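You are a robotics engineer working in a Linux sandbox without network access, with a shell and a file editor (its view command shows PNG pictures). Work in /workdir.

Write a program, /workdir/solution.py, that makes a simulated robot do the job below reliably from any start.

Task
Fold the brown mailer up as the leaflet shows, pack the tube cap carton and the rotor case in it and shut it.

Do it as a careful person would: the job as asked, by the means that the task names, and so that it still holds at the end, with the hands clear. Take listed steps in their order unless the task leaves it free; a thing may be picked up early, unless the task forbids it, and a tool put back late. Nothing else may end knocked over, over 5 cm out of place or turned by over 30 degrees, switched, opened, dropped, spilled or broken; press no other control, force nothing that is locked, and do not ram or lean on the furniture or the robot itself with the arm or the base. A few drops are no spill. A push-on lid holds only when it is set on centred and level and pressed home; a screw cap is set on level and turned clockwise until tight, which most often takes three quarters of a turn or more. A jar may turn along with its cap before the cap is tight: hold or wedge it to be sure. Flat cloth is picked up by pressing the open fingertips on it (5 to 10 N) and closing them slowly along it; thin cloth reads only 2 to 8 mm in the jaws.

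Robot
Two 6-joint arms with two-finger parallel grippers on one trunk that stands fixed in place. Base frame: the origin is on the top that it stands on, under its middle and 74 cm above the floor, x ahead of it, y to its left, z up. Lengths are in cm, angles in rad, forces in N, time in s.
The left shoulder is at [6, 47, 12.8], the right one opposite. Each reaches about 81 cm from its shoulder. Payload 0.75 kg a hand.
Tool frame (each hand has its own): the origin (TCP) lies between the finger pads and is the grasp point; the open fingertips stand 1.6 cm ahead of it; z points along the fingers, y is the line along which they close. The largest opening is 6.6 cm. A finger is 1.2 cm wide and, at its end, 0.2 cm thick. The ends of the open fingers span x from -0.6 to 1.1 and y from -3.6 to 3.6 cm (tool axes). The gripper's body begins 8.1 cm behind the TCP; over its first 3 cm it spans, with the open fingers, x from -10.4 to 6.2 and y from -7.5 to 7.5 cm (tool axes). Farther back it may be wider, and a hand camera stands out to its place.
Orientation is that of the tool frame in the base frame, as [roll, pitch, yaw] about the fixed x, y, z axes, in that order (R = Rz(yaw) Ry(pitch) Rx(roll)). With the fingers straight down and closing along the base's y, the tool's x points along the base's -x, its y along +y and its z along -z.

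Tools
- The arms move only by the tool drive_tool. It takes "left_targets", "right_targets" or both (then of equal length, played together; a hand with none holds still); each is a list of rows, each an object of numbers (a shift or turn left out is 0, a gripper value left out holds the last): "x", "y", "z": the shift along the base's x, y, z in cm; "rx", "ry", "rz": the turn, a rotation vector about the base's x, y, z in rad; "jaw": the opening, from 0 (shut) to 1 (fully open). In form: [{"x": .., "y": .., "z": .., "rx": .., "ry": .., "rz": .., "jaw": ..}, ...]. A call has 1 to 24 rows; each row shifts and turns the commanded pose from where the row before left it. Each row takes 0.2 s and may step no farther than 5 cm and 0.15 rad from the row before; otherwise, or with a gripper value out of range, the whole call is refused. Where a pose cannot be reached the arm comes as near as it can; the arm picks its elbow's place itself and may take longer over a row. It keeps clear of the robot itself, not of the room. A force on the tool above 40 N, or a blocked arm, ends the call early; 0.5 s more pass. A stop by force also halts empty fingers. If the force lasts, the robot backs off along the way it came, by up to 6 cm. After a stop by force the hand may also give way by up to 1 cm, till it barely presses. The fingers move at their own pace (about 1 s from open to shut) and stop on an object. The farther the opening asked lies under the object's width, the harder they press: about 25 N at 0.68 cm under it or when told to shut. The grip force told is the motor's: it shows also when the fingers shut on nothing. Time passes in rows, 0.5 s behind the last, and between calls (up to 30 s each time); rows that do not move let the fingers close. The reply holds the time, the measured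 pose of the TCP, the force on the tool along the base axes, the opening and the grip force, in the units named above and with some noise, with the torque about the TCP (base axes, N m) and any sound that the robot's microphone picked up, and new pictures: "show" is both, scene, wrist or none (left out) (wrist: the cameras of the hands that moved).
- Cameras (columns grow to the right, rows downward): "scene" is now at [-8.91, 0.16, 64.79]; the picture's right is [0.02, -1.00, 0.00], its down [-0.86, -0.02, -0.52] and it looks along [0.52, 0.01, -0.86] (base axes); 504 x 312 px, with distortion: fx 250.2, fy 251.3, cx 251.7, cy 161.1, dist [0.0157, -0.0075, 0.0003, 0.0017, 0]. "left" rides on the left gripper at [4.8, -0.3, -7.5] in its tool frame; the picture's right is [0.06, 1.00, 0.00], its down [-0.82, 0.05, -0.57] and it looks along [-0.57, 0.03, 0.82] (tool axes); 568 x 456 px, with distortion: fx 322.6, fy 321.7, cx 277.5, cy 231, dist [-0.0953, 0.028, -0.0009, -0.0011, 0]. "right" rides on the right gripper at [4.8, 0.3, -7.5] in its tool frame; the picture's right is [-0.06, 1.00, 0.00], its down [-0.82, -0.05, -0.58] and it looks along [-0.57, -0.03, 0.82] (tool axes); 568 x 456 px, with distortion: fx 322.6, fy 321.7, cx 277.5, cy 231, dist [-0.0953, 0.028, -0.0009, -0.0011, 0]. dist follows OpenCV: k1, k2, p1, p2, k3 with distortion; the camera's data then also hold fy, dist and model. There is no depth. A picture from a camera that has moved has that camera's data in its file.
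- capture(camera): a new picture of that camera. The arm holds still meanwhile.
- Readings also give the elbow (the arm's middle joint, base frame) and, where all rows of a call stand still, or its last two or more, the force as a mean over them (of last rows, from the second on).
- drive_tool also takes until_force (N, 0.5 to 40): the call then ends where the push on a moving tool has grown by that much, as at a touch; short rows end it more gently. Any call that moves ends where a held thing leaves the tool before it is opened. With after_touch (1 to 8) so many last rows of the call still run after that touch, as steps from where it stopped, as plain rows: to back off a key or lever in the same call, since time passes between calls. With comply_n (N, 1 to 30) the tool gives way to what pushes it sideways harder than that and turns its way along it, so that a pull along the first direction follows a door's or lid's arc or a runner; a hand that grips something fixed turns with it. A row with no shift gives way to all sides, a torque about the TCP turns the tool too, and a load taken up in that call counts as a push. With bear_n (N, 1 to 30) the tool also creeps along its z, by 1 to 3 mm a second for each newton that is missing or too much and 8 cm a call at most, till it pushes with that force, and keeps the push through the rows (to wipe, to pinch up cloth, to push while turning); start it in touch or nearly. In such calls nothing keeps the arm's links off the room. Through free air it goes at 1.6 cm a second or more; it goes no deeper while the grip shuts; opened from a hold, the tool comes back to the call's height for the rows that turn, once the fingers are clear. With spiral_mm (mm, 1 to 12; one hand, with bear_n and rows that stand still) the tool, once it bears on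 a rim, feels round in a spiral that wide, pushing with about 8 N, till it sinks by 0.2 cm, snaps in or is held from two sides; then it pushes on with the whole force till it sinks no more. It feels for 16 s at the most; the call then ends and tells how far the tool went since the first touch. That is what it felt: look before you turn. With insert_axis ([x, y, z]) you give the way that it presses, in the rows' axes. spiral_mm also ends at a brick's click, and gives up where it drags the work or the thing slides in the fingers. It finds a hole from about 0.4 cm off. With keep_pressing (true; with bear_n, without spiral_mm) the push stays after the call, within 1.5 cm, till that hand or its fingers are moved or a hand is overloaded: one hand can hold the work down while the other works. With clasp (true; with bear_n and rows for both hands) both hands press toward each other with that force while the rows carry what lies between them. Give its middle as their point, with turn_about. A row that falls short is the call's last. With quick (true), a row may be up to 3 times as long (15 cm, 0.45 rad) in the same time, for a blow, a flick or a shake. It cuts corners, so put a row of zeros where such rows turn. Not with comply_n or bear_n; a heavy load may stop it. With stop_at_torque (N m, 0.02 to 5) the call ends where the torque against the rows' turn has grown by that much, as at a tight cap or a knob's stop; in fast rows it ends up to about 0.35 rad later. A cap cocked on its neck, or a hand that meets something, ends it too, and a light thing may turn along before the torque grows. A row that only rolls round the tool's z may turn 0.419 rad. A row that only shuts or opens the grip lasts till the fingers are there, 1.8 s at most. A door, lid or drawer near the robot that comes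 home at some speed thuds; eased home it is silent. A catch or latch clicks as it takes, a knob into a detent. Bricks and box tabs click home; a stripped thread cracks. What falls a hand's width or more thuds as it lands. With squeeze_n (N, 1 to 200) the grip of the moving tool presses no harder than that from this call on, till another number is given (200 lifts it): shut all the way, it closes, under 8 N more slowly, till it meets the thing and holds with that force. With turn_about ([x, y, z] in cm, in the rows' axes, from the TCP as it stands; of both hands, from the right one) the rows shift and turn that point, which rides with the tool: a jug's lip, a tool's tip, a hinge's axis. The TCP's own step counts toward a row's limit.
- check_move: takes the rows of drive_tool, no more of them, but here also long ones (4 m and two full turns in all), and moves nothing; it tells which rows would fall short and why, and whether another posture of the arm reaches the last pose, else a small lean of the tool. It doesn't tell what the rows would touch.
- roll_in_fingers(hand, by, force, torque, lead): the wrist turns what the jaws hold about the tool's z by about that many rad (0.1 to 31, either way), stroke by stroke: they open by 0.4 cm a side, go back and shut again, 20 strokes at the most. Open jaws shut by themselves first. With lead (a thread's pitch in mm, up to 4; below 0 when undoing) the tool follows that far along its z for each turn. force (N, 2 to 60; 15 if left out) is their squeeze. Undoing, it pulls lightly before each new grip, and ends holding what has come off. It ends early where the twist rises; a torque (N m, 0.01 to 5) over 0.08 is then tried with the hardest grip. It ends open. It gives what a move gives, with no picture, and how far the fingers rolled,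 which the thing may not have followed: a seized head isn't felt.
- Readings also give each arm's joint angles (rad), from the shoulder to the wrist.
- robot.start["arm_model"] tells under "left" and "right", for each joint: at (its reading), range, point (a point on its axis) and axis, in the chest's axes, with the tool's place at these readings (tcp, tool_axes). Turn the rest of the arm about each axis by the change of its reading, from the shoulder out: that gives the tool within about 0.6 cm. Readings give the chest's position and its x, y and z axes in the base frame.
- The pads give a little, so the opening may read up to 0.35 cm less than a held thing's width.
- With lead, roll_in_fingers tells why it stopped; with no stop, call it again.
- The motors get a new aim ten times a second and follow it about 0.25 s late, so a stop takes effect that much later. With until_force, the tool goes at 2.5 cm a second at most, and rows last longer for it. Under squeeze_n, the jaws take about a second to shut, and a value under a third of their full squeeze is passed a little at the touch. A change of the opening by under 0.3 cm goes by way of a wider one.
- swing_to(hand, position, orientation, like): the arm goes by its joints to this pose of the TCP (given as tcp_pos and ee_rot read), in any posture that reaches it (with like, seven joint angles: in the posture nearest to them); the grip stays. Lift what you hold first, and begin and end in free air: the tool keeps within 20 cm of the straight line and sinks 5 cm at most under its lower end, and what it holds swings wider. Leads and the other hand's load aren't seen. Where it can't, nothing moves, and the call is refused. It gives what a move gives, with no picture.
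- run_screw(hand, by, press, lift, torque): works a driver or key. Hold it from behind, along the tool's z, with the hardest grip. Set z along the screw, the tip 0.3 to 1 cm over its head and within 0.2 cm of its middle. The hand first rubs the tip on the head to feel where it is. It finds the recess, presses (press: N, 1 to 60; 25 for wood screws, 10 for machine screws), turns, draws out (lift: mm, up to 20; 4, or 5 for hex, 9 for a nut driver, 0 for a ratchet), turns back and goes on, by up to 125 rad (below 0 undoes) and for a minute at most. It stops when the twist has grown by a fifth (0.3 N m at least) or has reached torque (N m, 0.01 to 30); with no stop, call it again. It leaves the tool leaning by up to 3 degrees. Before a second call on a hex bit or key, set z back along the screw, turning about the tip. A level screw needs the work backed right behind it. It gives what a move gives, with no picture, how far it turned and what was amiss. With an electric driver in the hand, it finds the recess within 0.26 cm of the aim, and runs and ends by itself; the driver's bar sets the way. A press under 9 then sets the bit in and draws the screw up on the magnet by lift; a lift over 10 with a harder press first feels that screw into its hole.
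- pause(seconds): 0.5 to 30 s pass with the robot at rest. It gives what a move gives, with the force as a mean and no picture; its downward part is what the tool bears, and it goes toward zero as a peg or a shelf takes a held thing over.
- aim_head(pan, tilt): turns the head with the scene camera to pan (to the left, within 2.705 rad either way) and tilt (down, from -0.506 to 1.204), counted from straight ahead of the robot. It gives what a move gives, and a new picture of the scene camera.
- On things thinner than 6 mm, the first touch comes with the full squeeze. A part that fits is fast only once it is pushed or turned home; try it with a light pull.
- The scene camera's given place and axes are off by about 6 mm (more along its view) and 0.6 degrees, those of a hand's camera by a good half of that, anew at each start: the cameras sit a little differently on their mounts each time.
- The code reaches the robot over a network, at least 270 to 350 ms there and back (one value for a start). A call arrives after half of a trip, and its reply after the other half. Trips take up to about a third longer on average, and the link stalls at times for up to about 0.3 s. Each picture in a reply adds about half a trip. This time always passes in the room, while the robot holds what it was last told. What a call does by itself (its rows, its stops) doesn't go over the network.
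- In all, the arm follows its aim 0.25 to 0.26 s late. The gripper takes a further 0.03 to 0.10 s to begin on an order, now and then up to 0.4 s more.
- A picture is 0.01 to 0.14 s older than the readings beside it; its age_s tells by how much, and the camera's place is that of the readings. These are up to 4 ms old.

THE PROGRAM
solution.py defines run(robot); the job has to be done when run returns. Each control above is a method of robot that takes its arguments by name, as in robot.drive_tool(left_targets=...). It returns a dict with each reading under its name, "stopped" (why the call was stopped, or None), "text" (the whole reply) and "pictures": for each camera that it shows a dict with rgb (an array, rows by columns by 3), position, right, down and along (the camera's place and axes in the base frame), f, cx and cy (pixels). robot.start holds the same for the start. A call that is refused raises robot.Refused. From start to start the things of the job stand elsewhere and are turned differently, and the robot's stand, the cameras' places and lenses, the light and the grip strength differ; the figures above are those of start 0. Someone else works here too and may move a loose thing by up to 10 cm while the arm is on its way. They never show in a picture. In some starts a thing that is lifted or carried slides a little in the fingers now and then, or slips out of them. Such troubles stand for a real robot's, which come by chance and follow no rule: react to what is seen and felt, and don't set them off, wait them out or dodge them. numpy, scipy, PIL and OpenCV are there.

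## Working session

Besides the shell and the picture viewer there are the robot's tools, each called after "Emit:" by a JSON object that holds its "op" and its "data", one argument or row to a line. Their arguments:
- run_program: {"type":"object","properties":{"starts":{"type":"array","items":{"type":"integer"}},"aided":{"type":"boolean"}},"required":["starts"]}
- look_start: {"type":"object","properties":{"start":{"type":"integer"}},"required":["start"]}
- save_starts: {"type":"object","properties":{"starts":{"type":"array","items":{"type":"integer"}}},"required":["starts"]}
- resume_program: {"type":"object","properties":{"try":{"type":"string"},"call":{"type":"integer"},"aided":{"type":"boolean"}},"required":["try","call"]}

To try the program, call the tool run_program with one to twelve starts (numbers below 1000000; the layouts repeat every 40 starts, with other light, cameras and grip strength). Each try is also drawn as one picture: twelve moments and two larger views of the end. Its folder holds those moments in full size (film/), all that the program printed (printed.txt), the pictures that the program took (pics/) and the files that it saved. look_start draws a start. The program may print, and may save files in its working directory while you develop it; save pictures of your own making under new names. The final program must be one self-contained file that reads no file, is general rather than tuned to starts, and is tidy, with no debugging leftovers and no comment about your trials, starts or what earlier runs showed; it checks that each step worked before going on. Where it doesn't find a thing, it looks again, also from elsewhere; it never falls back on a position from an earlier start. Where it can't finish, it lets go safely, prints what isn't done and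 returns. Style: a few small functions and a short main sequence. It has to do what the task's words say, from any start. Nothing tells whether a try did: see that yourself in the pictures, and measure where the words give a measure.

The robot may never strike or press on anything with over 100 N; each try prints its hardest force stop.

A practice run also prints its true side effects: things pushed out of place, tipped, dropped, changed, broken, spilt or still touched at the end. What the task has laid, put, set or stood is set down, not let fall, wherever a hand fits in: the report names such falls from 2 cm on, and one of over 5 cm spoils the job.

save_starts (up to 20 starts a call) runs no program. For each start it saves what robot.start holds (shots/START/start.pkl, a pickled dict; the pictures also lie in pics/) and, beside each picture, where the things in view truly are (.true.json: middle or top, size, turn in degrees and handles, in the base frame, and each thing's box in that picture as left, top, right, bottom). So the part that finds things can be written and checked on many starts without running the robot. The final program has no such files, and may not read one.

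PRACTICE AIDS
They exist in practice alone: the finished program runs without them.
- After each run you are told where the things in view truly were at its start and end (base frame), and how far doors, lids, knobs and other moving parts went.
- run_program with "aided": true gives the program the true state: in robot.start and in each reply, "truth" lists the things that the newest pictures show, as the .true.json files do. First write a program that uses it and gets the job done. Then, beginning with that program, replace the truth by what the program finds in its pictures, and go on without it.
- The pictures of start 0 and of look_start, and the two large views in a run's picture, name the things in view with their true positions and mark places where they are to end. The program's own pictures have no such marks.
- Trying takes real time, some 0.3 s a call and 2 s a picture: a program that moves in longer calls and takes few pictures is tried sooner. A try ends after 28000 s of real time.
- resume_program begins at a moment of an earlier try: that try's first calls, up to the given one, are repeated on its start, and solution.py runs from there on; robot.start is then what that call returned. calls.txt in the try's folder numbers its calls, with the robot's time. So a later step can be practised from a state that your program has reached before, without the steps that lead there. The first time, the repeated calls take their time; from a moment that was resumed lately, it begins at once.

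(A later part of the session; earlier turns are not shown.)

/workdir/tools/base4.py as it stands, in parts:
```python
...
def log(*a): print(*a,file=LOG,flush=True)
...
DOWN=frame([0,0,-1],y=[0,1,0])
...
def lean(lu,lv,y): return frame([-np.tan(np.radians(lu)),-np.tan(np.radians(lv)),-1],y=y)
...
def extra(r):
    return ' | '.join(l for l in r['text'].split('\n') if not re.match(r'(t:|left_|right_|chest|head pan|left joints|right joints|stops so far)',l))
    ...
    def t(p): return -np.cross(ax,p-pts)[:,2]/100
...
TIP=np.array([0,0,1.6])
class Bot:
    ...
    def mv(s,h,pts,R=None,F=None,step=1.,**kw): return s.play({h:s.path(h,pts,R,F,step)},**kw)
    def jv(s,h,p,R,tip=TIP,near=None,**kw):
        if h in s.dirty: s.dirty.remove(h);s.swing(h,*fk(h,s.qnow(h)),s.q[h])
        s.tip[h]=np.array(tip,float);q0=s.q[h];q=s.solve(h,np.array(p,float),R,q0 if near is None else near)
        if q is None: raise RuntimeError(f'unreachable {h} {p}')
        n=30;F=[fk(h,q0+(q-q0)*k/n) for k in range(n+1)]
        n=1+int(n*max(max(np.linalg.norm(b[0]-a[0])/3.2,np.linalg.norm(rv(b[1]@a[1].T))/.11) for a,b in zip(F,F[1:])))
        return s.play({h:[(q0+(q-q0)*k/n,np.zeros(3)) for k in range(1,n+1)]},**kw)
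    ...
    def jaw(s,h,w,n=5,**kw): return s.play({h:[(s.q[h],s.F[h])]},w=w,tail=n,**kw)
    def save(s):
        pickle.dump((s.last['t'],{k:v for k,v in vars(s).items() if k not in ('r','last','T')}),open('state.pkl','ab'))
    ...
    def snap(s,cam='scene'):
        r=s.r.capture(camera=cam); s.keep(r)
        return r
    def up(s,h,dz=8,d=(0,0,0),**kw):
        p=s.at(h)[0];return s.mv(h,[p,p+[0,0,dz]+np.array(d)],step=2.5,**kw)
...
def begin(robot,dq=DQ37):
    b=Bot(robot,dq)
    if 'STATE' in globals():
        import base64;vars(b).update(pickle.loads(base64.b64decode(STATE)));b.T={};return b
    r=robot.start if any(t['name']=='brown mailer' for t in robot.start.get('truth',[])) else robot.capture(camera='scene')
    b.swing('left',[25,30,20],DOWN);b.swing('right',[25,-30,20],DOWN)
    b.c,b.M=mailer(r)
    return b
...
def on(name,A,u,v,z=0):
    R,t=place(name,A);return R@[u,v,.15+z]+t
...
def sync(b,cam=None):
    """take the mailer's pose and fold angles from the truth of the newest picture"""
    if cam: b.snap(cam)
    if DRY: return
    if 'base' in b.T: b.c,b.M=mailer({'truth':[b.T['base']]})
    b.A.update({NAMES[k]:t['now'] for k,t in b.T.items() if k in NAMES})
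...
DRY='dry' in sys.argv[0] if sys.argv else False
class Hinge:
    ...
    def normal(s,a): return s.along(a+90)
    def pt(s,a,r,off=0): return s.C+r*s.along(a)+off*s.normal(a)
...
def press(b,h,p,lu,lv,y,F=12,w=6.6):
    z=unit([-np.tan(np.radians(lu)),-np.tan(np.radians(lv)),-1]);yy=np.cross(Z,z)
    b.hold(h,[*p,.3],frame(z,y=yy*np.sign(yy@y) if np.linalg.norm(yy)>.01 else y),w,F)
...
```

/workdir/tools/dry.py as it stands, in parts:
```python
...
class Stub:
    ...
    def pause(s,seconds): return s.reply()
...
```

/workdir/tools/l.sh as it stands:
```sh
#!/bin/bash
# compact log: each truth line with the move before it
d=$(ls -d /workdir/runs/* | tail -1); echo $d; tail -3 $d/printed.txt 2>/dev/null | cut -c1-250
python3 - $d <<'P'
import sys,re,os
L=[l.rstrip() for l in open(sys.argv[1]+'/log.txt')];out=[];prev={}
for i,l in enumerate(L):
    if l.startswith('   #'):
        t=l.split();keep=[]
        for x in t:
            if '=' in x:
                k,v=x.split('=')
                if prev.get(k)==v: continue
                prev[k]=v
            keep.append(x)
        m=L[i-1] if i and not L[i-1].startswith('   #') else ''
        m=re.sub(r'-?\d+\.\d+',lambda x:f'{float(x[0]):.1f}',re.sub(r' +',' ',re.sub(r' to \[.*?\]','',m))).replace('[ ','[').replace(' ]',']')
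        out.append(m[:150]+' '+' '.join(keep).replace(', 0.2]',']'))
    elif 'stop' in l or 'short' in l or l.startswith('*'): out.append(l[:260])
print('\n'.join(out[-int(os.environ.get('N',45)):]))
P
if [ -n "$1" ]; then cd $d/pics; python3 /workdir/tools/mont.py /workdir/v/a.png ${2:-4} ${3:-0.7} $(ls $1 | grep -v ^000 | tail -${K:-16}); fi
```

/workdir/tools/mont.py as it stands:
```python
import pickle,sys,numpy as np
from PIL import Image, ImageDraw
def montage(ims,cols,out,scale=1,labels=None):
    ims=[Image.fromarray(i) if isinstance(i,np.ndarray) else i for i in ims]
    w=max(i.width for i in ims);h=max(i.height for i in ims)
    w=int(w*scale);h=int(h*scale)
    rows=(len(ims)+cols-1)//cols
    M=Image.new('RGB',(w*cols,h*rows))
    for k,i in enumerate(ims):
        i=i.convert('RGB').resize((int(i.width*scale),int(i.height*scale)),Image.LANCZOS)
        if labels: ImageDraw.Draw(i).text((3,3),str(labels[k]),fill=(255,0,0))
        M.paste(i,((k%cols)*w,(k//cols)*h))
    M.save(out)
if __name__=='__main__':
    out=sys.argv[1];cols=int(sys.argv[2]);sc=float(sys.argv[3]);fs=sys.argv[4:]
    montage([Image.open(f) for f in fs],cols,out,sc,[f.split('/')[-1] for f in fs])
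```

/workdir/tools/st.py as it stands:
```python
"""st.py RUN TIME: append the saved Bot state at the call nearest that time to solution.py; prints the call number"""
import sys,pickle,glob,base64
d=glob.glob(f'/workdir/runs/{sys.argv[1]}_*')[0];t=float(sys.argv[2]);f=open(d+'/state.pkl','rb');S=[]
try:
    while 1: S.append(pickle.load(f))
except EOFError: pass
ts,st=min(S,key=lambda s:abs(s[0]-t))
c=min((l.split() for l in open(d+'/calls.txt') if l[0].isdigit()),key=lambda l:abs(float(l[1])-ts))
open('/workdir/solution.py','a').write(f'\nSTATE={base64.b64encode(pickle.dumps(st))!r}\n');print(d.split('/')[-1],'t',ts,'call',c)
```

Emit:
{"op": "resume_program", "data": {
  "try": "040_start37",
  "call": 169,
  "aided": true
}}

```text
start 37: the program ran to its end; ended at 445 s after 6 calls; force stops 1, the hardest at 40 N; side effects: mailer right roll is still touched; mailer right inner is still touched; mailer left side is still touched; picture: runs/041_start37/film.png
truly, at the start (base frame, cm): brown mailer middle [22.7, 2.4, 0.2], turned 95.0 degrees; tube cap carton middle [18.8, 30.3, 0.9], turned 23.0 degrees; brown mailer inside top [22.3, 2.3, 0.3], turned 95.0 degrees; rotor case middle [18.2, -29.6, 0.9], turned 30.0 degrees; brown mailer left wall top middle [24.0, -12.2, 0.2], turned to -0.0 degrees (shut 90.0, open 0.0); brown mailer left outer wall middle [23.7, -8.9, 0.2], turned to -0.0 degrees (shut 90.0, open 0.0); brown mailer left inner wall middle [24.3, -15.3, 0.2], turned to -0.0 degrees (shut 90.0, open 0.0); brown mailer left front ear middle [31.6, -7.1, 0.2], turned to -0.0 degrees (shut 90.0, open 0.0); brown mailer left back ear middle [15.7, -8.6, 0.2], turned to 0.0 degrees (shut 90.0, open 0.0); brown mailer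 front wall middle [30.7, 3.1, 0.2], turned to 0.0 degrees (shut 90.0, open 0.0); brown mailer right front ear middle [29.7, 13.3, 0.2], turned to -0.0 degrees (shut 90.0, open 0.0); brown mailer back wall middle [14.6, 1.6, 0.2], turned to -0.0 degrees (shut 90.0, open 0.0); brown mailer right outer wall middle [21.7, 13.6, 0.2], turned to -0.0 degrees (shut 90.0, open 0.0); brown mailer right wall top middle [21.4, 16.9, 0.2], turned to -0.0 degrees (shut 90.0, open 0.0); brown mailer right inner wall middle [21.1, 20.1, 0.2], turned to -0.0 degrees (shut 90.0, open 0.0); brown mailer left lid wing middle [7.6, -8.4, 0.2], turned to 0.0 degrees (shut 90.0, open 0.0)
truly, at the end (base frame, cm): brown mailer middle [24.8, 1.4, 0.2], turned 86.0 degrees; tube cap carton middle [18.8, 30.3, 0.9], turned 23.0 degrees; brown mailer inside top [24.4, 1.4, 0.3], turned 86.0 degrees; rotor case middle [18.2, -29.6, 0.9], turned 30.0 degrees; brown mailer left outer wall middle [24.0, -9.9, 0.2], turned to -0.0 degrees (shut 90.0, open 0.0); brown mailer right inner wall middle [25.1, 5.3, 5.7], turned to 19.5 degrees (shut 90.0, open 0.0); brown mailer right wall top middle [25.4, 8.4, 6.0], turned to 70.4 degrees (shut 90.0, open 0.0); brown mailer left wall top middle [23.7, -13.1, 0.2], turned to 0.7 degrees (shut 90.0, open 0.0); brown mailer left back ear middle [20.3, -6.9, 3.5], turned to 74.8 degrees (shut 90.0, open 0.0); brown mailer left front ear middle [28.3, -7.4, 3.6], turned to 77.0 degrees (shut 90.0, open 0.0); brown mailer left inner wall middle [23.5, -16.1, 1.2], turned to 20.1 degrees (shut 90.0, open 0.0); brown mailer right outer wall middle [25.4, 9.2, 3.1], turned to 98.9 degrees (shut 90.0, open 0.0); brown mailer right back ear middle [21.0,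 8.3, 3.3], turned to 129.3 degrees (shut 90.0, open 0.0); brown mailer right front ear middle [29.7, 7.9, 3.5], turned to 120.7 degrees (shut 90.0, open 0.0); brown mailer back wall middle [18.8, 1.9, 3.0], turned to 73.0 degrees (shut 90.0, open 0.0); brown mailer front wall middle [31.0, 0.9, 2.9], turned to 69.0 degrees (shut 90.0, open 0.0)
truly, parts that move: brown mailer left wall top turns from 90 (shut) to 0 (open) degrees: -0 at the start, -0 to 0.7 on the way, 0.7 at the end; brown mailer left outer wall turns from 90 (shut) to 0 (open) degrees: -0 at the start, -0 to 0.4 on the way, -0 at the end; brown mailer left inner wall turns from 90 (shut) to 0 (open) degrees: -0 at the start, -0 to 20.1 on the way, 20.1 at the end; brown mailer left front ear turns from 90 (shut) to 0 (open) degrees: -0 at the start, -0 to 77 on the way, 77 at the end; brown mailer left back ear turns from 90 (shut) to 0 (open) degrees: 0 at the start, 0 to 74.8 on the way, 74.8 at the end; brown mailer front wall turns from 90 (shut) to 0 (open) degrees: 0 at the start, 0 to 69.1 on the way, 69 at the end; brown mailer right front ear turns from 90 (shut) to 0 (open) degrees: -0 at the start, -0 to 121 on the way, 120.7 at the end; brown mailer back wall turns from 90 (shut) to 0 (open) degrees: -0 at the start, -0 to 75.2 on the way, 73 at the end
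```

```bash
cd /workdir; tools/l.sh '*left.png' 4 0.55
```

```text
/workdir/runs/041_start37
440 l err [0.1 -0.3 0.5] push [1. -1.4 -2.9] F 9 w 4.8 #10 [24.8, 1.4] y86 t0 back=71 bearR=75 fearR=77 innerR=20 bearL=87 fearL=86 innerL=22 wingL=8 outerL=82 topL=75
442 l err [-0.0 -1.4 2.9] push [4.6 -5.1 -22.6] F 29 w 5.0 #11 [24.8, 1.4] y86 t0 back=75 front=69 bearL=131 fearL=118 innerL=19 outerL=98 topL=70
444 l to [-0.    6.46  2.8 ] err [-0.02 -1.86  4.26] push [0. 0. 0.] F 4 w 4.29 stopped in row 6 (left hand): the force on the tool passed its limit at 40 N (the readings are from after the stop); the commanded pose is now the measured one
444 l err [-0.0 -1.9 4.3] push [0. 0. 0.] F 4 w 4.3 stopped in row 6 (left hand): the force on the tool passed its limit at 40 N (the readings are fro #12 [24.8, 1.4] y86 t0 bearL=135 fearL=121 innerL=20 outerL=99 topL=71
 #13 [24.8, 1.4] y86 t0 back=74 bearL=131 topL=70
```

```bash
cd /workdir
tail -2 runs/031_start37/calls.txt; cat tools/base4.py - > solution.py <<'E'
def run(robot):
    b=begin(robot);sync(b,'scene')
    if DRY: b.A.update(front=72,wingL=18,innerL=21,innerR=21);b.c=np.array([18.1,2.8,0]);b.M=np.eye(3)
    press(b,'left',(-1,11.5),0,30,U)
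    h='right';H=Hinge([5.16,-3,.15],U);r=4.3
    Rf=lambda a:lean(np.interp(a,[72,110,180],[42,15,5]),-15,V)
    tip=TIP+[.6,0,0]
    b.jv(h,H.pt(72,r,-2)+3*Z,Rf(72),tip,w=2);b.mv(h,H.pt(72,r,-.6))
    for a0,a1,F in ((72,130,2),(130,150,3),(150,165,4),(165,178,6)):
        A=np.linspace(a0,a1,7)[1:];b.A['front']=a1
        b.mv(h,[H.pt(a,r,-.15) for a in A],[Rf(a) for a in A],F=[F*H.normal(a) for a in A],show='both')
    A=np.linspace(178,80,12)[1:];b.A['front']=85
    b.mv(h,[H.pt(a,r,-.15) for a in A],[Rf(a) for a in A],show='wrist');b.up(h,8,d=[4,0,0],show='both')
    robot.pause(seconds=20);b.snap('right')
E
python3 tools/dry.py shots/37/start.pkl
```

```text
53 129.5 s drive_tool
54 131.7 s drive_tool
6 hold:173 l [-1.  11.5  1.5] {q5x10: 1.0}
8 hold:173 l [-1.  11.5  0.3] {q5x10: 0.9}
9 hold:173 l [-1.2 11.8 -0. ] {q5x10: 0.9}
17 run:407 r [ 2.5 -3.   3.5] {f:front: -0.1}
19 run:407 r [ 1.5 -3.   2.4] {f:front: -0.1}
22 run:407 r [ 1.  -3.   1.4] {f:front: -0.1}
24 run:407 r [ 0.9 -3.   0.4] {f:front: -0.1}
28 run:409 r [ 6.1 -3.   4.4] {f:front: -0.1}
30 run:409 r [10.1 -3.  12.4] {f:front: 0.2}
```

Emit:
{"op": "resume_program", "data": {
  "try": "031_start37",
  "call": 54,
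  "aided": true
}}

```text
start 37: the program ran to its end; ended at 189 s after 17 calls; force stops 0; side effects: mailer right side is still touched; picture: runs/042_start37/film.png
truly, at the start (base frame, cm): brown mailer middle [22.7, 2.4, 0.2], turned 95.0 degrees; tube cap carton middle [18.8, 30.3, 0.9], turned 23.0 degrees; brown mailer inside top [22.3, 2.3, 0.3], turned 95.0 degrees; rotor case middle [18.2, -29.6, 0.9], turned 30.0 degrees; brown mailer left wall top middle [24.0, -12.2, 0.2], turned to -0.0 degrees (shut 90.0, open 0.0); brown mailer left outer wall middle [23.7, -8.9, 0.2], turned to -0.0 degrees (shut 90.0, open 0.0); brown mailer left inner wall middle [24.3, -15.3, 0.2], turned to -0.0 degrees (shut 90.0, open 0.0); brown mailer left front ear middle [31.6, -7.1, 0.2], turned to -0.0 degrees (shut 90.0, open 0.0); brown mailer left back ear middle [15.7, -8.6, 0.2], turned to 0.0 degrees (shut 90.0, open 0.0); brown mailer front wall middle [30.7, 3.1, 0.2], turned to 0.0 degrees (shut 90.0, open 0.0); brown mailer right front ear middle [29.7, 13.3, 0.2], turned to -0.0 degrees (shut 90.0, open 0.0); brown mailer back wall middle [14.6, 1.6, 0.2], turned to -0.0 degrees (shut 90.0, open 0.0); brown mailer right outer wall middle [21.7, 13.6, 0.2], turned to -0.0 degrees (shut 90.0, open 0.0); brown mailer right wall top middle [21.4, 16.9, 0.2], turned to -0.0 degrees (shut 90.0, open 0.0); brown mailer right inner wall middle [21.1, 20.1, 0.2], turned to -0.0 degrees (shut 90.0, open 0.0); brown mailer left lid wing middle [7.6, -8.4, 0.2], turned to 0.0 degrees (shut 90.0, open 0.0)
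truly, at the end (base frame, cm): brown mailer middle [15.2, 2.3, 0.2], turned 78.0 degrees; tube cap carton middle [18.8, 30.3, 0.9], turned 23.0 degrees; brown mailer inside top [14.8, 2.4, 0.3], turned 78.0 degrees; rotor case middle [18.2, -29.6, 0.9], turned 30.0 degrees; brown mailer right outer wall middle [17.7, 13.4, 0.2], turned to -0.0 degrees (shut 90.0, open 0.0); brown mailer right wall top middle [18.4, 16.6, 0.2], turned to 0.5 degrees (shut 90.0, open 0.0); brown mailer right inner wall middle [19.0, 19.5, 1.2], turned to 20.7 degrees (shut 90.0, open 0.0); brown mailer right back ear middle [9.7, 14.0, 0.2], turned to 0.4 degrees (shut 90.0, open 0.0); brown mailer right front ear middle [23.3, 11.0, 2.8], turned to -1.4 degrees (shut 90.0, open 0.0); brown mailer front wall middle [21.1, 1.0, 2.9], turned to 72.3 degrees (shut 90.0, open 0.0); brown mailer back wall middle [7.3, 4.1, 0.2], turned to 0.0 degrees (shut 90.0, open 0.0); brown mailer right lid wing middle [1.5, 14.8, 0.8], turned to 17.7 degrees (shut 90.0, open 0.0); brown mailer left front ear middle [18.9, -9.0, 2.8], turned to -1.1 degrees (shut 90.0, open 0.0); brown mailer lid middle [-0.4, 5.8, 0.2], turned to -0.0 degrees (shut 90.0, open 0.0); brown mailer left outer wall middle [12.8, -8.7, 0.2], turned to 0.0 degrees (shut 90.0, open 0.0); brown mailer left back ear middle [5.3, -6.0, 0.2], turned to 0.1 degrees (shut 90.0, open 0.0)
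truly, parts that move: brown mailer left wall top turns from 90 (shut) to 0 (open) degrees: -0 at the start, -0.3 to 1.8 on the way, -0.3 at the end; brown mailer left outer wall turns from 90 (shut) to 0 (open) degrees: -0 at the start, -0.2 to 0.3 on the way, 0 at the end; brown mailer left inner wall turns from 90 (shut) to 0 (open) degrees: -0 at the start, -0 to 48.5 on the way, 21 at the end; brown mailer left front ear turns from 90 (shut) to 0 (open) degrees: -0 at the start, -1.9 to -0 on the way, -1.1 at the end; brown mailer left back ear turns from 90 (shut) to 0 (open) degrees: 0 at the start, 0 to 0.1 on the way, 0.1 at the end; brown mailer front wall turns from 90 (shut) to 0 (open) degrees: 0 at the start, 0 to 137 on the way, 72.3 at the end; brown mailer right front ear turns from 90 (shut) to 0 (open) degrees: -0 at the start, -7.6 to 0.1 on the way, -1.4 at the end; brown mailer back wall turns from 90 (shut) to 0 (open) degrees: -0 at the start, -0.1 to -0 on the way, 0 at the end
```

```bash
cd /workdir; tools/l.sh '*right.png' 4 0.55
```

```text
/workdir/runs/042_start37
 #1 [18.1, 2.8] y89 t0 front=72 innerR=21 innerL=21 wingL=18
153 r err [0.8 -0.3 0.1] push [-5. 3.3 -10.6] F 6 w 2.0 #2 [17.5, 2.7] y87 t0 front=116 fearL=-7
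155 r err [1.3 -0.5 0.1] push [-5.9 5.6 -15.] F 9 w 2.0 #3 [16.8, 2.6] y84 t0 front=120 fearL=-8
158 r err [1.5 -0.6 -0.0] push [-6.2 5.4 -16.1] F 7 w 2.0 #4 [15.9, 2.4] y80 t0 front=112
160 r err [1.7 -0.9 -0.1] push [-5.6 8. -18.] F 19 w 2.1 #5 [15.5, 2.3] y79 t0 front=96
165 r err [0.1 -0.1 -0.0] push [-1.9 -0.2 -2.1] F 8 w 2.0 #6 [15.2, 2.3] y78 t0 front=72
167 r err [0.1 -0.0 0.1] push [0.1 0.8 0.4] F 11 w 2.0 #7 [15.2, 2.3] y78 t0
 #8 [15.2, 2.3] y78 t0
```

```bash
cd /workdir; sed -i "s/press(b,'left',(-1,11.5),0,30,U)/press(b,'left',(-8.5,3),-12,30,U,w=4)/" solution.py; python3 tools/dry.py shots/37/start.pkl
```

```text
4 hold:173 l [-8.5  3.   9.3] {post: 0.9}
5 hold:173 l [-8.5  3.   1.5] {post: 0.9, q5x10: 0.9}
7 hold:173 l [-8.5  3.   0.3] {post: 0.9, q5x10: 0.8}
8 hold:173 l [-8.5  3.3 -0. ] {q5x10: 0.8}
16 run:407 r [ 2.5 -3.   3.5] {f:front: -0.1}
18 run:407 r [ 1.5 -3.   2.4] {f:front: -0.1}
21 run:407 r [ 1.  -3.   1.4] {f:front: -0.1}
23 run:407 r [ 0.9 -3.   0.4] {f:front: -0.1}
27 run:409 r [ 6.1 -3.   4.4] {f:front: -0.1}
29 run:409 r [10.1 -3.  12.4] {f:front: 0.2}
```

Emit:
{"op": "resume_program", "data": {
  "try": "031_start37",
  "call": 54,
  "aided": true
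}}

```text
start 37: the program ran to its end; ended at 188 s after 17 calls; force stops 0; side effects: mailer back is still touched; picture: runs/043_start37/film.png
truly, at the start (base frame, cm): brown mailer middle [22.7, 2.4, 0.2], turned 95.0 degrees; tube cap carton middle [18.8, 30.3, 0.9], turned 23.0 degrees; brown mailer inside top [22.3, 2.3, 0.3], turned 95.0 degrees; rotor case middle [18.2, -29.6, 0.9], turned 30.0 degrees; brown mailer left wall top middle [24.0, -12.2, 0.2], turned to -0.0 degrees (shut 90.0, open 0.0); brown mailer left outer wall middle [23.7, -8.9, 0.2], turned to -0.0 degrees (shut 90.0, open 0.0); brown mailer left inner wall middle [24.3, -15.3, 0.2], turned to -0.0 degrees (shut 90.0, open 0.0); brown mailer left front ear middle [31.6, -7.1, 0.2], turned to -0.0 degrees (shut 90.0, open 0.0); brown mailer left back ear middle [15.7, -8.6, 0.2], turned to 0.0 degrees (shut 90.0, open 0.0); brown mailer front wall middle [30.7, 3.1, 0.2], turned to 0.0 degrees (shut 90.0, open 0.0); brown mailer right front ear middle [29.7, 13.3, 0.2], turned to -0.0 degrees (shut 90.0, open 0.0); brown mailer back wall middle [14.6, 1.6, 0.2], turned to -0.0 degrees (shut 90.0, open 0.0); brown mailer right outer wall middle [21.7, 13.6, 0.2], turned to -0.0 degrees (shut 90.0, open 0.0); brown mailer right wall top middle [21.4, 16.9, 0.2], turned to -0.0 degrees (shut 90.0, open 0.0); brown mailer right inner wall middle [21.1, 20.1, 0.2], turned to -0.0 degrees (shut 90.0, open 0.0); brown mailer left lid wing middle [7.6, -8.4, 0.2], turned to 0.0 degrees (shut 90.0, open 0.0)
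truly, at the end (base frame, cm): brown mailer middle [18.0, 2.9, 0.2], turned 88.0 degrees; tube cap carton middle [18.8, 30.3, 0.9], turned 23.0 degrees; brown mailer inside top [17.6, 2.9, 0.3], turned 88.0 degrees; rotor case middle [18.2, -29.6, 0.9], turned 30.0 degrees; brown mailer back wall middle [9.9, 3.2, 0.2], turned to -0.0 degrees (shut 90.0, open 0.0); brown mailer right back ear middle [10.5, 13.4, 0.2], turned to 0.4 degrees (shut 90.0, open 0.0); brown mailer lid middle [2.0, 3.4, 0.2], turned to 0.1 degrees (shut 90.0, open 0.0); brown mailer right lid wing middle [2.3, 12.7, 0.8], turned to 17.7 degrees (shut 90.0, open 0.0); brown mailer right outer wall middle [18.4, 14.2, 0.2], turned to 0.0 degrees (shut 90.0, open 0.0); brown mailer front wall middle [23.4, 2.7, 3.1], turned to 86.3 degrees (shut 90.0, open 0.0); brown mailer left back ear middle [9.7, -7.1, 0.2], turned to 0.1 degrees (shut 90.0, open 0.0); brown mailer left front ear middle [23.5, -7.5, 2.9], turned to -11.6 degrees (shut 90.0, open 0.0); brown mailer right wall top middle [18.6, 17.5, 0.2], turned to -0.2 degrees (shut 90.0, open 0.0); brown mailer left lid wing middle [1.7, -5.9, 0.2], turned to 0.2 degrees (shut 90.0, open 0.0); brown mailer tuck flap middle [-5.5, 3.7, 0.2], turned to 0.3 degrees (shut 90.0, open 0.0); brown mailer right front ear middle [24.2, 12.9, 2.9], turned to -11.6 degrees (shut 90.0, open 0.0)
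truly, parts that move: brown mailer left wall top turns from 90 (shut) to 0 (open) degrees: -0 at the start, -0.3 to -0 on the way, -0.3 at the end; brown mailer left outer wall turns from 90 (shut) to 0 (open) degrees: -0 at the start, -0 to 0.1 on the way, 0.1 at the end; brown mailer left inner wall turns from 90 (shut) to 0 (open) degrees: -0 at the start, -0 to 21 on the way, 21 at the end; brown mailer left front ear turns from 90 (shut) to 0 (open) degrees: -0 at the start, -26.1 to -0 on the way, -11.6 at the end; brown mailer left back ear turns from 90 (shut) to 0 (open) degrees: 0 at the start, 0 to 0.1 on the way, 0.1 at the end; brown mailer front wall turns from 90 (shut) to 0 (open) degrees: 0 at the start, 0 to 148.6 on the way, 86.3 at the end; brown mailer right front ear turns from 90 (shut) to 0 (open) degrees: -0 at the start, -26.1 to -0 on the way, -11.6 at the end; brown mailer back wall turns from 90 (shut) to 0 (open) degrees: -0 at the start, -0 to -0 on the way, -0 at the end
```

```bash
cd /workdir; tools/l.sh '*right.png' 4 0.55
```

```text
/workdir/runs/043_start37
 #1 [18.1, 2.8] y89 t0 front=72 innerR=21 innerL=21 wingL=18
152 r err [0.5 -0.2 0.1] push [-2.9 3.9 -8.5] F 9 w 2.0 #2 [18.1, 2.9] y88 t0 front=129
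155 r err [0.9 -0.2 0.7] push [-4.7 6.2 -18.1] F 10 w 2.0 #3 [18.1, 2.9] y88 t0 front=139 fearR=-4 fearL=-4
157 r err [1.3 -0.1 1.4] push [-5.4 8.5 -25.4] F 17 w 2.0 #4 [18.1, 2.9] y88 t0 front=144 fearR=-13 fearL=-13
160 r err [1.5 0.1 1.9] push [-4. 11.9 -31.7] F 30 w 2.0 #5 [18.1, 2.9] y88 t0 front=149 fearR=-26 fearL=-26
164 r err [0.1 -0.1 -0.0] push [-1. -0.3 0.1] F 8 w 2.0 #6 [18.0, 2.9] y88 t0 front=86 fearR=-12 fearL=-12
166 r err [0.1 -0.0 0.1] push [-0.1 0.3 0.1] F 11 w 2.0 #7 [18.0, 2.9] y88 t0
 #8 [18.0, 2.9] y88 t0
```

```bash
cd /workdir
cat tools/base4.py - > solution.py <<'E'
def run(robot):
    b=begin(robot);sync(b,'scene')
    press(b,'left',(-8.5,3),-12,30,U,w=4)
    h='right';H=Hinge([5.16,-3,.15],U);r=4.8
    Rf=lambda a:lean(np.interp(a,[72,110,180],[42,15,5]),-15,V)
    tip=TIP+[.6,0,0]
    b.jv(h,H.pt(72,r,-2)+3*Z,Rf(72),tip,w=2);b.mv(h,H.pt(72,r,-.6))
    for a1,F,T in ((134,5,0),(134,5,0),(134,5,30),(142,12,0),(142,12,30)):
        A=np.linspace(72,a1,10)[1:]
        b.mv(h,[H.pt(a,r,-.15) for a in A],[Rf(a) for a in A],F=[np.interp(a,[72,125,a1],[1,4,F])*H.normal(a) for a in A],show='wrist')
        if T: robot.pause(seconds=T);b.snap('right')
        A=A[::-1]
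        b.mv(h,[H.pt(a,r,-.15) for a in A]+[H.pt(72,r,-.6)],[Rf(a) for a in A]+[Rf(72)],show='wrist')
    for i in range(3): robot.pause(seconds=30);b.snap('right')
E
```

```text
(no output)
```

Emit:
{"op": "resume_program", "data": {
  "try": "031_start37",
  "call": 54,
  "aided": true
}}

```text
start 37: the program ran to its end; ended at 340 s after 29 calls; force stops 0; side effects: mailer back is still touched; picture: runs/044_start37/film.png
truly, at the start (base frame, cm): brown mailer middle [22.7, 2.4, 0.2], turned 95.0 degrees; tube cap carton middle [18.8, 30.3, 0.9], turned 23.0 degrees; brown mailer inside top [22.3, 2.3, 0.3], turned 95.0 degrees; rotor case middle [18.2, -29.6, 0.9], turned 30.0 degrees; brown mailer left wall top middle [24.0, -12.2, 0.2], turned to -0.0 degrees (shut 90.0, open 0.0); brown mailer left outer wall middle [23.7, -8.9, 0.2], turned to -0.0 degrees (shut 90.0, open 0.0); brown mailer left inner wall middle [24.3, -15.3, 0.2], turned to -0.0 degrees (shut 90.0, open 0.0); brown mailer left front ear middle [31.6, -7.1, 0.2], turned to -0.0 degrees (shut 90.0, open 0.0); brown mailer left back ear middle [15.7, -8.6, 0.2], turned to 0.0 degrees (shut 90.0, open 0.0); brown mailer front wall middle [30.7, 3.1, 0.2], turned to 0.0 degrees (shut 90.0, open 0.0); brown mailer right front ear middle [29.7, 13.3, 0.2], turned to -0.0 degrees (shut 90.0, open 0.0); brown mailer back wall middle [14.6, 1.6, 0.2], turned to -0.0 degrees (shut 90.0, open 0.0); brown mailer right outer wall middle [21.7, 13.6, 0.2], turned to -0.0 degrees (shut 90.0, open 0.0); brown mailer right wall top middle [21.4, 16.9, 0.2], turned to -0.0 degrees (shut 90.0, open 0.0); brown mailer right inner wall middle [21.1, 20.1, 0.2], turned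 to -0.0 degrees (shut 90.0, open 0.0); brown mailer left lid wing middle [7.6, -8.4, 0.2], turned to 0.0 degrees (shut 90.0, open 0.0)
truly, at the end (base frame, cm): brown mailer middle [17.6, 2.1, 0.2], turned 84.0 degrees; tube cap carton middle [18.8, 30.3, 0.9], turned 23.0 degrees; brown mailer inside top [17.2, 2.1, 0.3], turned 84.0 degrees; rotor case middle [18.2, -29.6, 0.9], turned 30.0 degrees; brown mailer back wall middle [9.5, 3.0, 0.2], turned to -0.0 degrees (shut 90.0, open 0.0); brown mailer front wall middle [23.0, 1.5, 3.1], turned to 84.4 degrees (shut 90.0, open 0.0); brown mailer lid middle [1.6, 3.8, 0.2], turned to 0.1 degrees (shut 90.0, open 0.0); brown mailer right lid wing middle [2.6, 13.0, 0.8], turned to 17.7 degrees (shut 90.0, open 0.0); brown mailer left front ear middle [21.9, -8.7, 2.9], turned to -0.5 degrees (shut 90.0, open 0.0); brown mailer right outer wall middle [18.8, 13.3, 0.2], turned to 0.0 degrees (shut 90.0, open 0.0); brown mailer right front ear middle [24.1, 11.7, 2.9], turned to -0.5 degrees (shut 90.0, open 0.0); brown mailer left back ear middle [8.6, -7.2, 0.2], turned to 0.1 degrees (shut 90.0, open 0.0); brown mailer right wall top middle [19.1, 16.6, 0.2], turned to -0.2 degrees (shut 90.0, open 0.0); brown mailer left outer wall middle [16.4, -9.1, 0.2], turned to 0.0 degrees (shut 90.0, open 0.0); brown mailer left lid wing middle [0.6, -5.5, 0.2], turned to 0.2 degrees (shut 90.0, open 0.0); brown mailer tuck flap middle [-5.9, 4.6, 0.2], turned to 0.3 degrees (shut 90.0, open 0.0)
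truly, parts that move: brown mailer left wall top turns from 90 (shut) to 0 (open) degrees: -0 at the start, -0.3 to -0 on the way, -0.3 at the end; brown mailer left outer wall turns from 90 (shut) to 0 (open) degrees: -0 at the start, -0 to 0.1 on the way, 0 at the end; brown mailer left inner wall turns from 90 (shut) to 0 (open) degrees: -0 at the start, -0 to 21 on the way, 21 at the end; brown mailer left front ear turns from 90 (shut) to 0 (open) degrees: -0 at the start, -10.6 to -0 on the way, -0.5 at the end; brown mailer left back ear turns from 90 (shut) to 0 (open) degrees: 0 at the start, 0 to 0.1 on the way, 0.1 at the end; brown mailer front wall turns from 90 (shut) to 0 (open) degrees: 0 at the start, 0 to 141.6 on the way, 84.4 at the end; brown mailer right front ear turns from 90 (shut) to 0 (open) degrees: -0 at the start, -10.6 to -0 on the way, -0.5 at the end; brown mailer back wall turns from 90 (shut) to 0 (open) degrees: -0 at the start, -0 to -0 on the way, -0 at the end
```

```bash
cd /workdir; tools/l.sh; python3 - <<'E'
import pickle,glob
for f in sorted(glob.glob('/workdir/runs/044*/snap*.pkl')):
    r,_=pickle.load(open(f,'rb'));print(r['t'],[t['now'] for t in r['truth'] if 'front wall' in t['name']],end='; ')
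E
```

```text
/workdir/runs/044_start37
 #1 [18.1, 2.8] y89 t0 front=72 innerR=21 innerL=21 wingL=18
152 r err [0.3 -0.4 0.0] push [-4.8 3.8 -12.5] F 9 w 2.0 #2 [18.2, 2.9] y89 t0 front=136 fearR=-2 fearL=-2
156 r err [-0.0 -0.0 0.0] push [-0. -0.2 0.9] F 9 w 2.0 #3 [18.2, 2.9] y89 t0 front=76
159 r err [0.2 -0.3 0.0] push [-4.2 3.1 -11.2] F 10 w 2.0 #4 [18.1, 2.9] y88 t0 front=136
162 r err [0.1 -0.2 0.0] push [-1.6 0.2 -0.3] F 9 w 2.0 #5 [18.1, 2.9] y88 t0 front=78
166 r err [0.1 -0.3 0.0] push [-4.4 2.2 -9.7] F 10 w 2.0 #6 [18.0, 2.8] y88 t0 front=136
 #7 [17.9, 2.6] y87 t0 front=135
200 r err [0.0 -0.1 0.0] push [-0.5 -0. 0.1] F 9 w 2.0 #8 [17.9, 2.6] y87 t0 front=80
204 r err [0.1 -0.5 0.2] push [-7.6 4.7 -22.7] F 14 w 1.9 #9 [17.8, 2.5] y86 t0 front=140 fearR=-5 fearL=-5
208 r err [0.1 -0.1 -0.0] push [-0.9 0.2 0.1] F 10 w 2.0 #10 [17.8, 2.5] y86 t0 front=82
211 r err [0.2 -0.5 0.1] push [-8. 3.9 -20.6] F 13 w 1.9 #11 [17.7, 2.3] y85 t0 front=139 fearR=-4 fearL=-4
 #12 [17.5, 2.1] y84 t0 front=142 fearR=-11 fearL=-11
246 r err [-0. -0.1 -0.1] push [-1.2 -1.5 0.7] F 9 w 2.0 #13 [17.5, 2.1] y84 t0 front=84
 #14 [17.5, 2.1] y84 t0
 #15 [17.6, 2.1] y84 t0
 #16 [17.6, 2.1] y84 t0Traceback (most recent call last):
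  File "<stdin>", line 3, in <module>
KeyError: 't'
```

```bash
cd /workdir
cat >> tools/base4.py <<'E'
def roll_over(b,h,s,W,show='wrist',u=0):
    k='L' if s>0 else 'R'
    def pose(o,t,i,r,ln,g):
        A={'outer'+k:o,'top'+k:t,'inner'+k:i};R=lean(0,ln*s,V);y=R[:,1]*s
        p=on('inner'+k,A,u,s*(14.92+r),-.15);b.A.update(A);O=Hinge([0,8.33*s,.15],s*V)
        w=min(6.6,(O.pt(o,0,-.15)-p)@O.normal(o)/(y@O.normal(o))+g) if o>60 else 6.6
        return p+y*w/2,R,w
    p,R,w=pose(*W[0]);b.jv(h,p+s*2*V+4*Z,R,w=w);b.mv(h,p+s*1.2*V)
    for seg in zip(W,W[1:]):
        S=np.linspace(*seg,7)[1:];P=[pose(*x) for x in S]
        b.mv(h,[x[0] for x in P],[x[1] for x in P],w=[x[2] for x in P],step=2,show=show)
E
cat tools/base4.py - > solution.py <<'E'
def run(robot):
    b=begin(robot);h='left';s=1;k='L'
    roll_over(b,h,1,[(46,43,21,4,28,2),(80,65,26,4,28,1),(91,68,28,4,25,0),(91,70,60,4,20,0),(91,70,85,4,10,0),(91,70,103,4,0,0)])
    b.mv(h,[0,8,2.3],lean(0,0,V),w=[b.w[h],0],F=-3*Z,tail=3,show='wrist');log('*',extra(b.last)[:200])
    b.jaw(h,3,show='wrist');b.up(h,8,show='wrist')
    b.jv('left',[3,28,18],DOWN);b.up('right',12,d=[0,-3,0]);b.jv('right',[3,-28,18],DOWN,show='scene')
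E
python3 tools/st.py 040 432;python3 tools/dry.py shots/37/start.pkl
```

```text
040_start37 t 432.5 call ['169', '432.5', 's', 'drive_tool']
7 roll_over:407 l [-0.   7.5  5.7] {f:innerL: 0.0}
10 roll_over:407 l [-0.   6.   4.8] {f:outerL: -0.0, f:innerL: -0.0}
12 roll_over:407 l [-0.   6.4  3. ] {f:outerL: -0.1, f:innerL: -0.1}
14 roll_over:407 l [-0.   7.1  2.4] {f:outerL: -0.0, f:innerL: -0.0}
16 roll_over:407 l [-0.   7.7  2.3] {f:outerL: -0.0, f:topL: 0.2, f:innerL: -0.0}
18 run:411 l [-0.   8.   2.3] {f:outerL: -0.1, f:topL: 0.0, f:innerL: -0.1}
```

Emit:
{"op": "resume_program", "data": {
  "try": "040_start37",
  "call": 169,
  "aided": true
}}

```text
start 37: the program ran to its end; ended at 475 s after 17 calls; force stops 0; side effects: none; picture: runs/045_start37/film.png
truly, at the start (base frame, cm): brown mailer middle [22.7, 2.4, 0.2], turned 95.0 degrees; tube cap carton middle [18.8, 30.3, 0.9], turned 23.0 degrees; brown mailer inside top [22.3, 2.3, 0.3], turned 95.0 degrees; rotor case middle [18.2, -29.6, 0.9], turned 30.0 degrees; brown mailer left wall top middle [24.0, -12.2, 0.2], turned to -0.0 degrees (shut 90.0, open 0.0); brown mailer left outer wall middle [23.7, -8.9, 0.2], turned to -0.0 degrees (shut 90.0, open 0.0); brown mailer left inner wall middle [24.3, -15.3, 0.2], turned to -0.0 degrees (shut 90.0, open 0.0); brown mailer left front ear middle [31.6, -7.1, 0.2], turned to -0.0 degrees (shut 90.0, open 0.0); brown mailer left back ear middle [15.7, -8.6, 0.2], turned to 0.0 degrees (shut 90.0, open 0.0); brown mailer front wall middle [30.7, 3.1, 0.2], turned to 0.0 degrees (shut 90.0, open 0.0); brown mailer right front ear middle [29.7, 13.3, 0.2], turned to -0.0 degrees (shut 90.0, open 0.0); brown mailer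 back wall middle [14.6, 1.6, 0.2], turned to -0.0 degrees (shut 90.0, open 0.0); brown mailer right outer wall middle [21.7, 13.6, 0.2], turned to -0.0 degrees (shut 90.0, open 0.0); brown mailer right wall top middle [21.4, 16.9, 0.2], turned to -0.0 degrees (shut 90.0, open 0.0); brown mailer right inner wall middle [21.1, 20.1, 0.2], turned to -0.0 degrees (shut 90.0, open 0.0); brown mailer left lid wing middle [7.6, -8.4, 0.2], turned to 0.0 degrees (shut 90.0, open 0.0)
truly, at the end (base frame, cm): brown mailer middle [24.6, 1.4, 0.2], turned 86.0 degrees; tube cap carton middle [18.8, 30.3, 0.9], turned 23.0 degrees; brown mailer inside top [24.2, 1.5, 0.3], turned 86.0 degrees; rotor case middle [18.2, -29.6, 0.9], turned 30.0 degrees; brown mailer left inner wall middle [23.5, -16.1, 1.2], turned to 20.1 degrees (shut 90.0, open 0.0); brown mailer right wall top middle [25.4, 13.5, 5.0], turned to 44.3 degrees (shut 90.0, open 0.0); brown mailer right inner wall middle [25.2, 10.8, 6.3], turned to 66.9 degrees (shut 90.0, open 0.0); brown mailer left wall top middle [23.7, -13.1, 0.2], turned to 0.7 degrees (shut 90.0, open 0.0); brown mailer right lid wing middle [15.1, 11.4, 9.6], turned to 8.4 degrees (shut 90.0, open 0.0); brown mailer right outer wall middle [25.3, 11.7, 2.4], turned to 50.0 degrees (shut 90.0, open 0.0); brown mailer right front ear middle [29.4, 9.7, 3.6], turned to 77.1 degrees (shut 90.0, open 0.0); brown mailer left front ear middle [28.3, -7.3, 3.6], turned to 76.9 degrees (shut 90.0, open 0.0); brown mailer left lid wing middle [13.7, -7.2, 9.4], turned to 1.1 degrees (shut 90.0, open 0.0); brown mailer left outer wall middle [23.9, -9.8, 0.2], turned to -0.0 degrees (shut 90.0, open 0.0); brown mailer right back ear middle [21.2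, 10.2, 3.5], turned to 75.2 degrees (shut 90.0, open 0.0); brown mailer left back ear middle [20.1, -6.9, 3.5], turned to 74.8 degrees (shut 90.0, open 0.0)
truly, parts that move: brown mailer left wall top turns from 90 (shut) to 0 (open) degrees: -0 at the start, -0 to 0.7 on the way, 0.7 at the end; brown mailer left outer wall turns from 90 (shut) to 0 (open) degrees: -0 at the start, -0 to -0 on the way, -0 at the end; brown mailer left inner wall turns from 90 (shut) to 0 (open) degrees: -0 at the start, -0 to 20.1 on the way, 20.1 at the end; brown mailer left front ear turns from 90 (shut) to 0 (open) degrees: -0 at the start, -0 to 77 on the way, 76.9 at the end; brown mailer left back ear turns from 90 (shut) to 0 (open) degrees: 0 at the start, 0 to 74.8 on the way, 74.8 at the end; brown mailer front wall turns from 90 (shut) to 0 (open) degrees: 0 at the start, 0 to 67.2 on the way, 67 at the end; brown mailer right front ear turns from 90 (shut) to 0 (open) degrees: -0 at the start, -0 to 100 on the way, 77.1 at the end; brown mailer back wall turns from 90 (shut) to 0 (open) degrees: -0 at the start, -0 to 72.2 on the way, 72.2 at the end
```

```bash
cd /workdir; tools/l.sh '*left.png' 4 0.55
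```

```text
/workdir/runs/045_start37
440 l err [0.0 -0.0 -0.1] push [-0.6 1.2 1.1] F 4 w 6.0 #10 [24.8, 1.4] y86 t0 back=71 bearR=75 fearR=77 innerR=20 bearL=85 fearL=84 innerL=26 wingL=8 outerL=79 topL=67
442 l err [0.2 0.1 0.1] push [-0.5 -2.4 -3.] F 9 w 5.3 #11 [24.8, 1.4] y86 t0 front=67 bearL=95 fearL=93 innerL=30 outerL=89
445 l to [-0.    6.45  3.04] err [ 0.27 -0.07  0.56] push [0. 0. 0.] F 4 w 4.51 stopped in row 7 (left hand): the held thing left the tool; the commanded pose is now the measured one
445 l err [0.3 -0.1 0.6] push [0. 0. 0.] F 4 w 4.5 stopped in row 7 (left hand): the held thing left the tool; the commanded pose is now the measured  #12 [24.8, 1.4, 0.1] y86 t0 back=72 bearL=103 fearL=100 innerL=60 outerL=92 topL=61
447 r err [-0.1 -0.5 0.] push [-0.1 8.4 -18.3] F 13 w 6.6 #13 [24.9, 1.3] y85 t0 back=71 bearL=93 fearL=92 innerL=68 outerL=89
450 l to [-0.    7.13  2.45] err [ 0.13 -0.01  0.13] push [0. 0. 0.] F 4 w 2.78 stopped in row 7 (left hand): the held thing left the tool; the commanded pose is now the measured one
450 l err [0.1 -0.0 0.1] push [0. 0. 0.] F 4 w 2.8 stopped in row 7 (left hand): the held thing left the tool; the commanded pose is now the measured  #14 [24.9, 1.3] y85 t0 bearL=89 fearL=89 innerL=102 topL=50
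451 r err [-0.1 -0.5 0.0] push [-0.3 7.7 -16.9] F 9 w 6.6 #15 [24.9, 1.3] y85 t0
454 l err [0.1 -0.2 0.2] push [-1.3 2.1 -2.] F 3 w 1.9 #16 [24.9, 1.3] y85 t0 back=72 innerL=113 outerL=90 topL=51
457 l err [-0.2 -0.3 0.2] push [-0.6 2.9 -6.3] F 11 w 1.7 #17 [24.7, 1.4] y86 t0 innerL=116
*
460 l err [-0.3 -0.7 0.4] push [-0.1 3.7 -8.1] F 3 w 3.1 #18 [24.6, 1.4] y86 t0 innerL=106 outerL=89 topL=47
462 l err [-0.0 0.0 -0.3] push [-1. 1.6 0.8] F 3 w 3.0 #19 [24.6, 1.5] y86 t0 bearL=75 fearL=77 innerL=67 outerL=50 topL=44
474 r err [0.1 0.0 -0.0] push [-0.3 -0.3 0.9] F 3 w 6.6 #20 [24.6, 1.4] y86 t0
```

```bash
cd /workdir/runs/045_start37/pics; ls *left.png; python3 /workdir/tools/mont.py /workdir/v/a.png 3 0.9 $(ls *left.png | grep -v ^000 | sed -n '1p;2p;3p;5p;7p;9p')
```

```text
221_left.png
224_left.png
225_left.png
226_left.png
227_left.png
228_left.png
229_left.png
230_left.png
232_left.png
233_left.png
234_left.png
```

View /workdir/v/a.png

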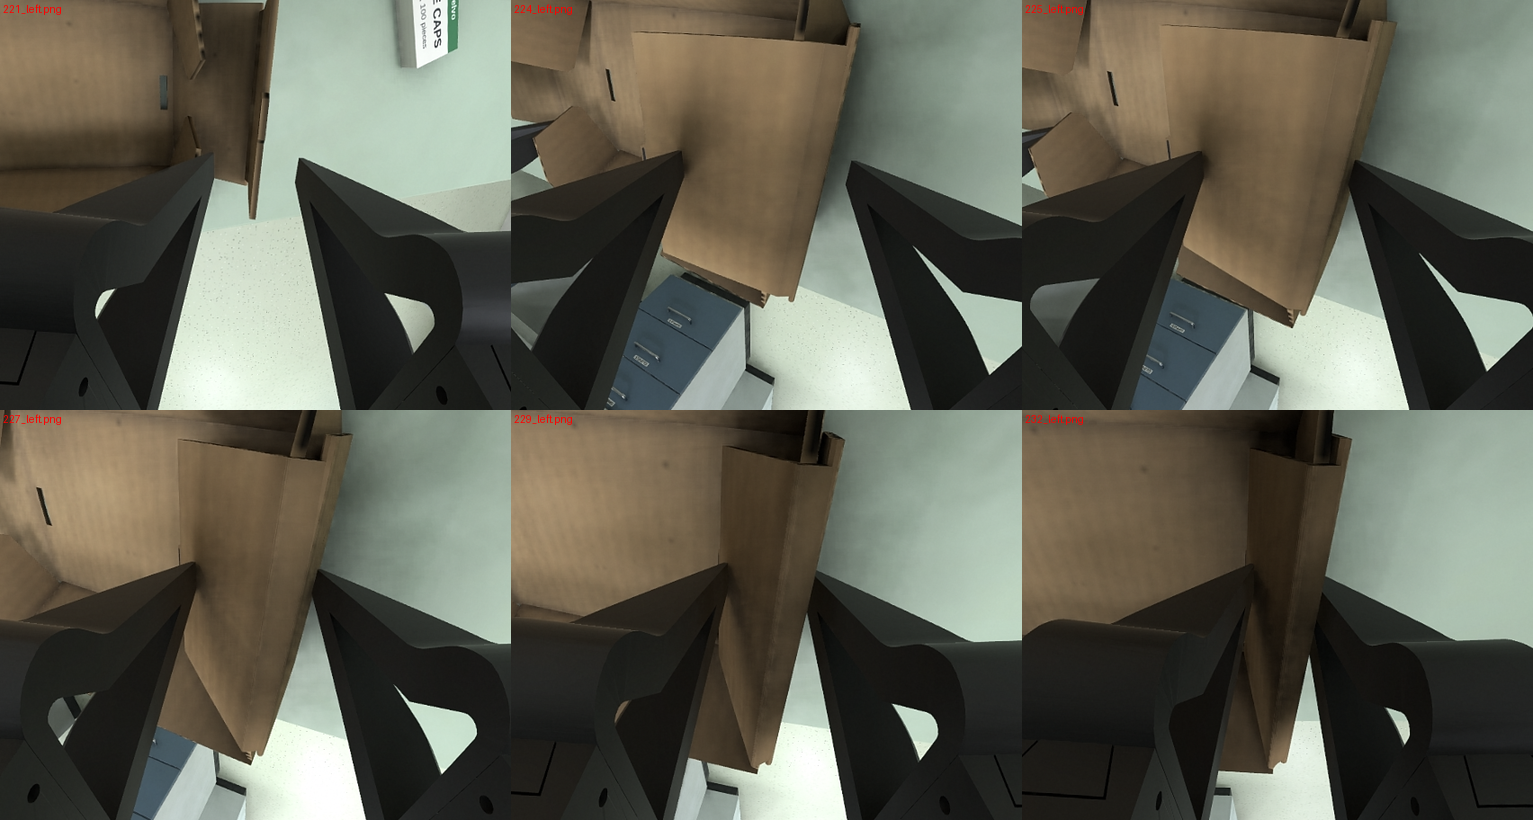

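```bash
cd /workdir/runs/045_start37/pics; python3 - <<'E'
from PIL import Image
import numpy as np
ims=[]
for n in (225,227,229,232):
    a=Image.open(f'{n}_left.png').convert('RGB').crop((290,0,430,100)).resize((560,400),Image.BICUBIC)
    ims.append((255*(np.array(a)/255.)**.6).astype('uint8'))
Image.fromarray(np.vstack([np.hstack(ims[:2]),np.hstack(ims[2:])])).save('/workdir/v/a.png')
E
```

```text
(no output)
```

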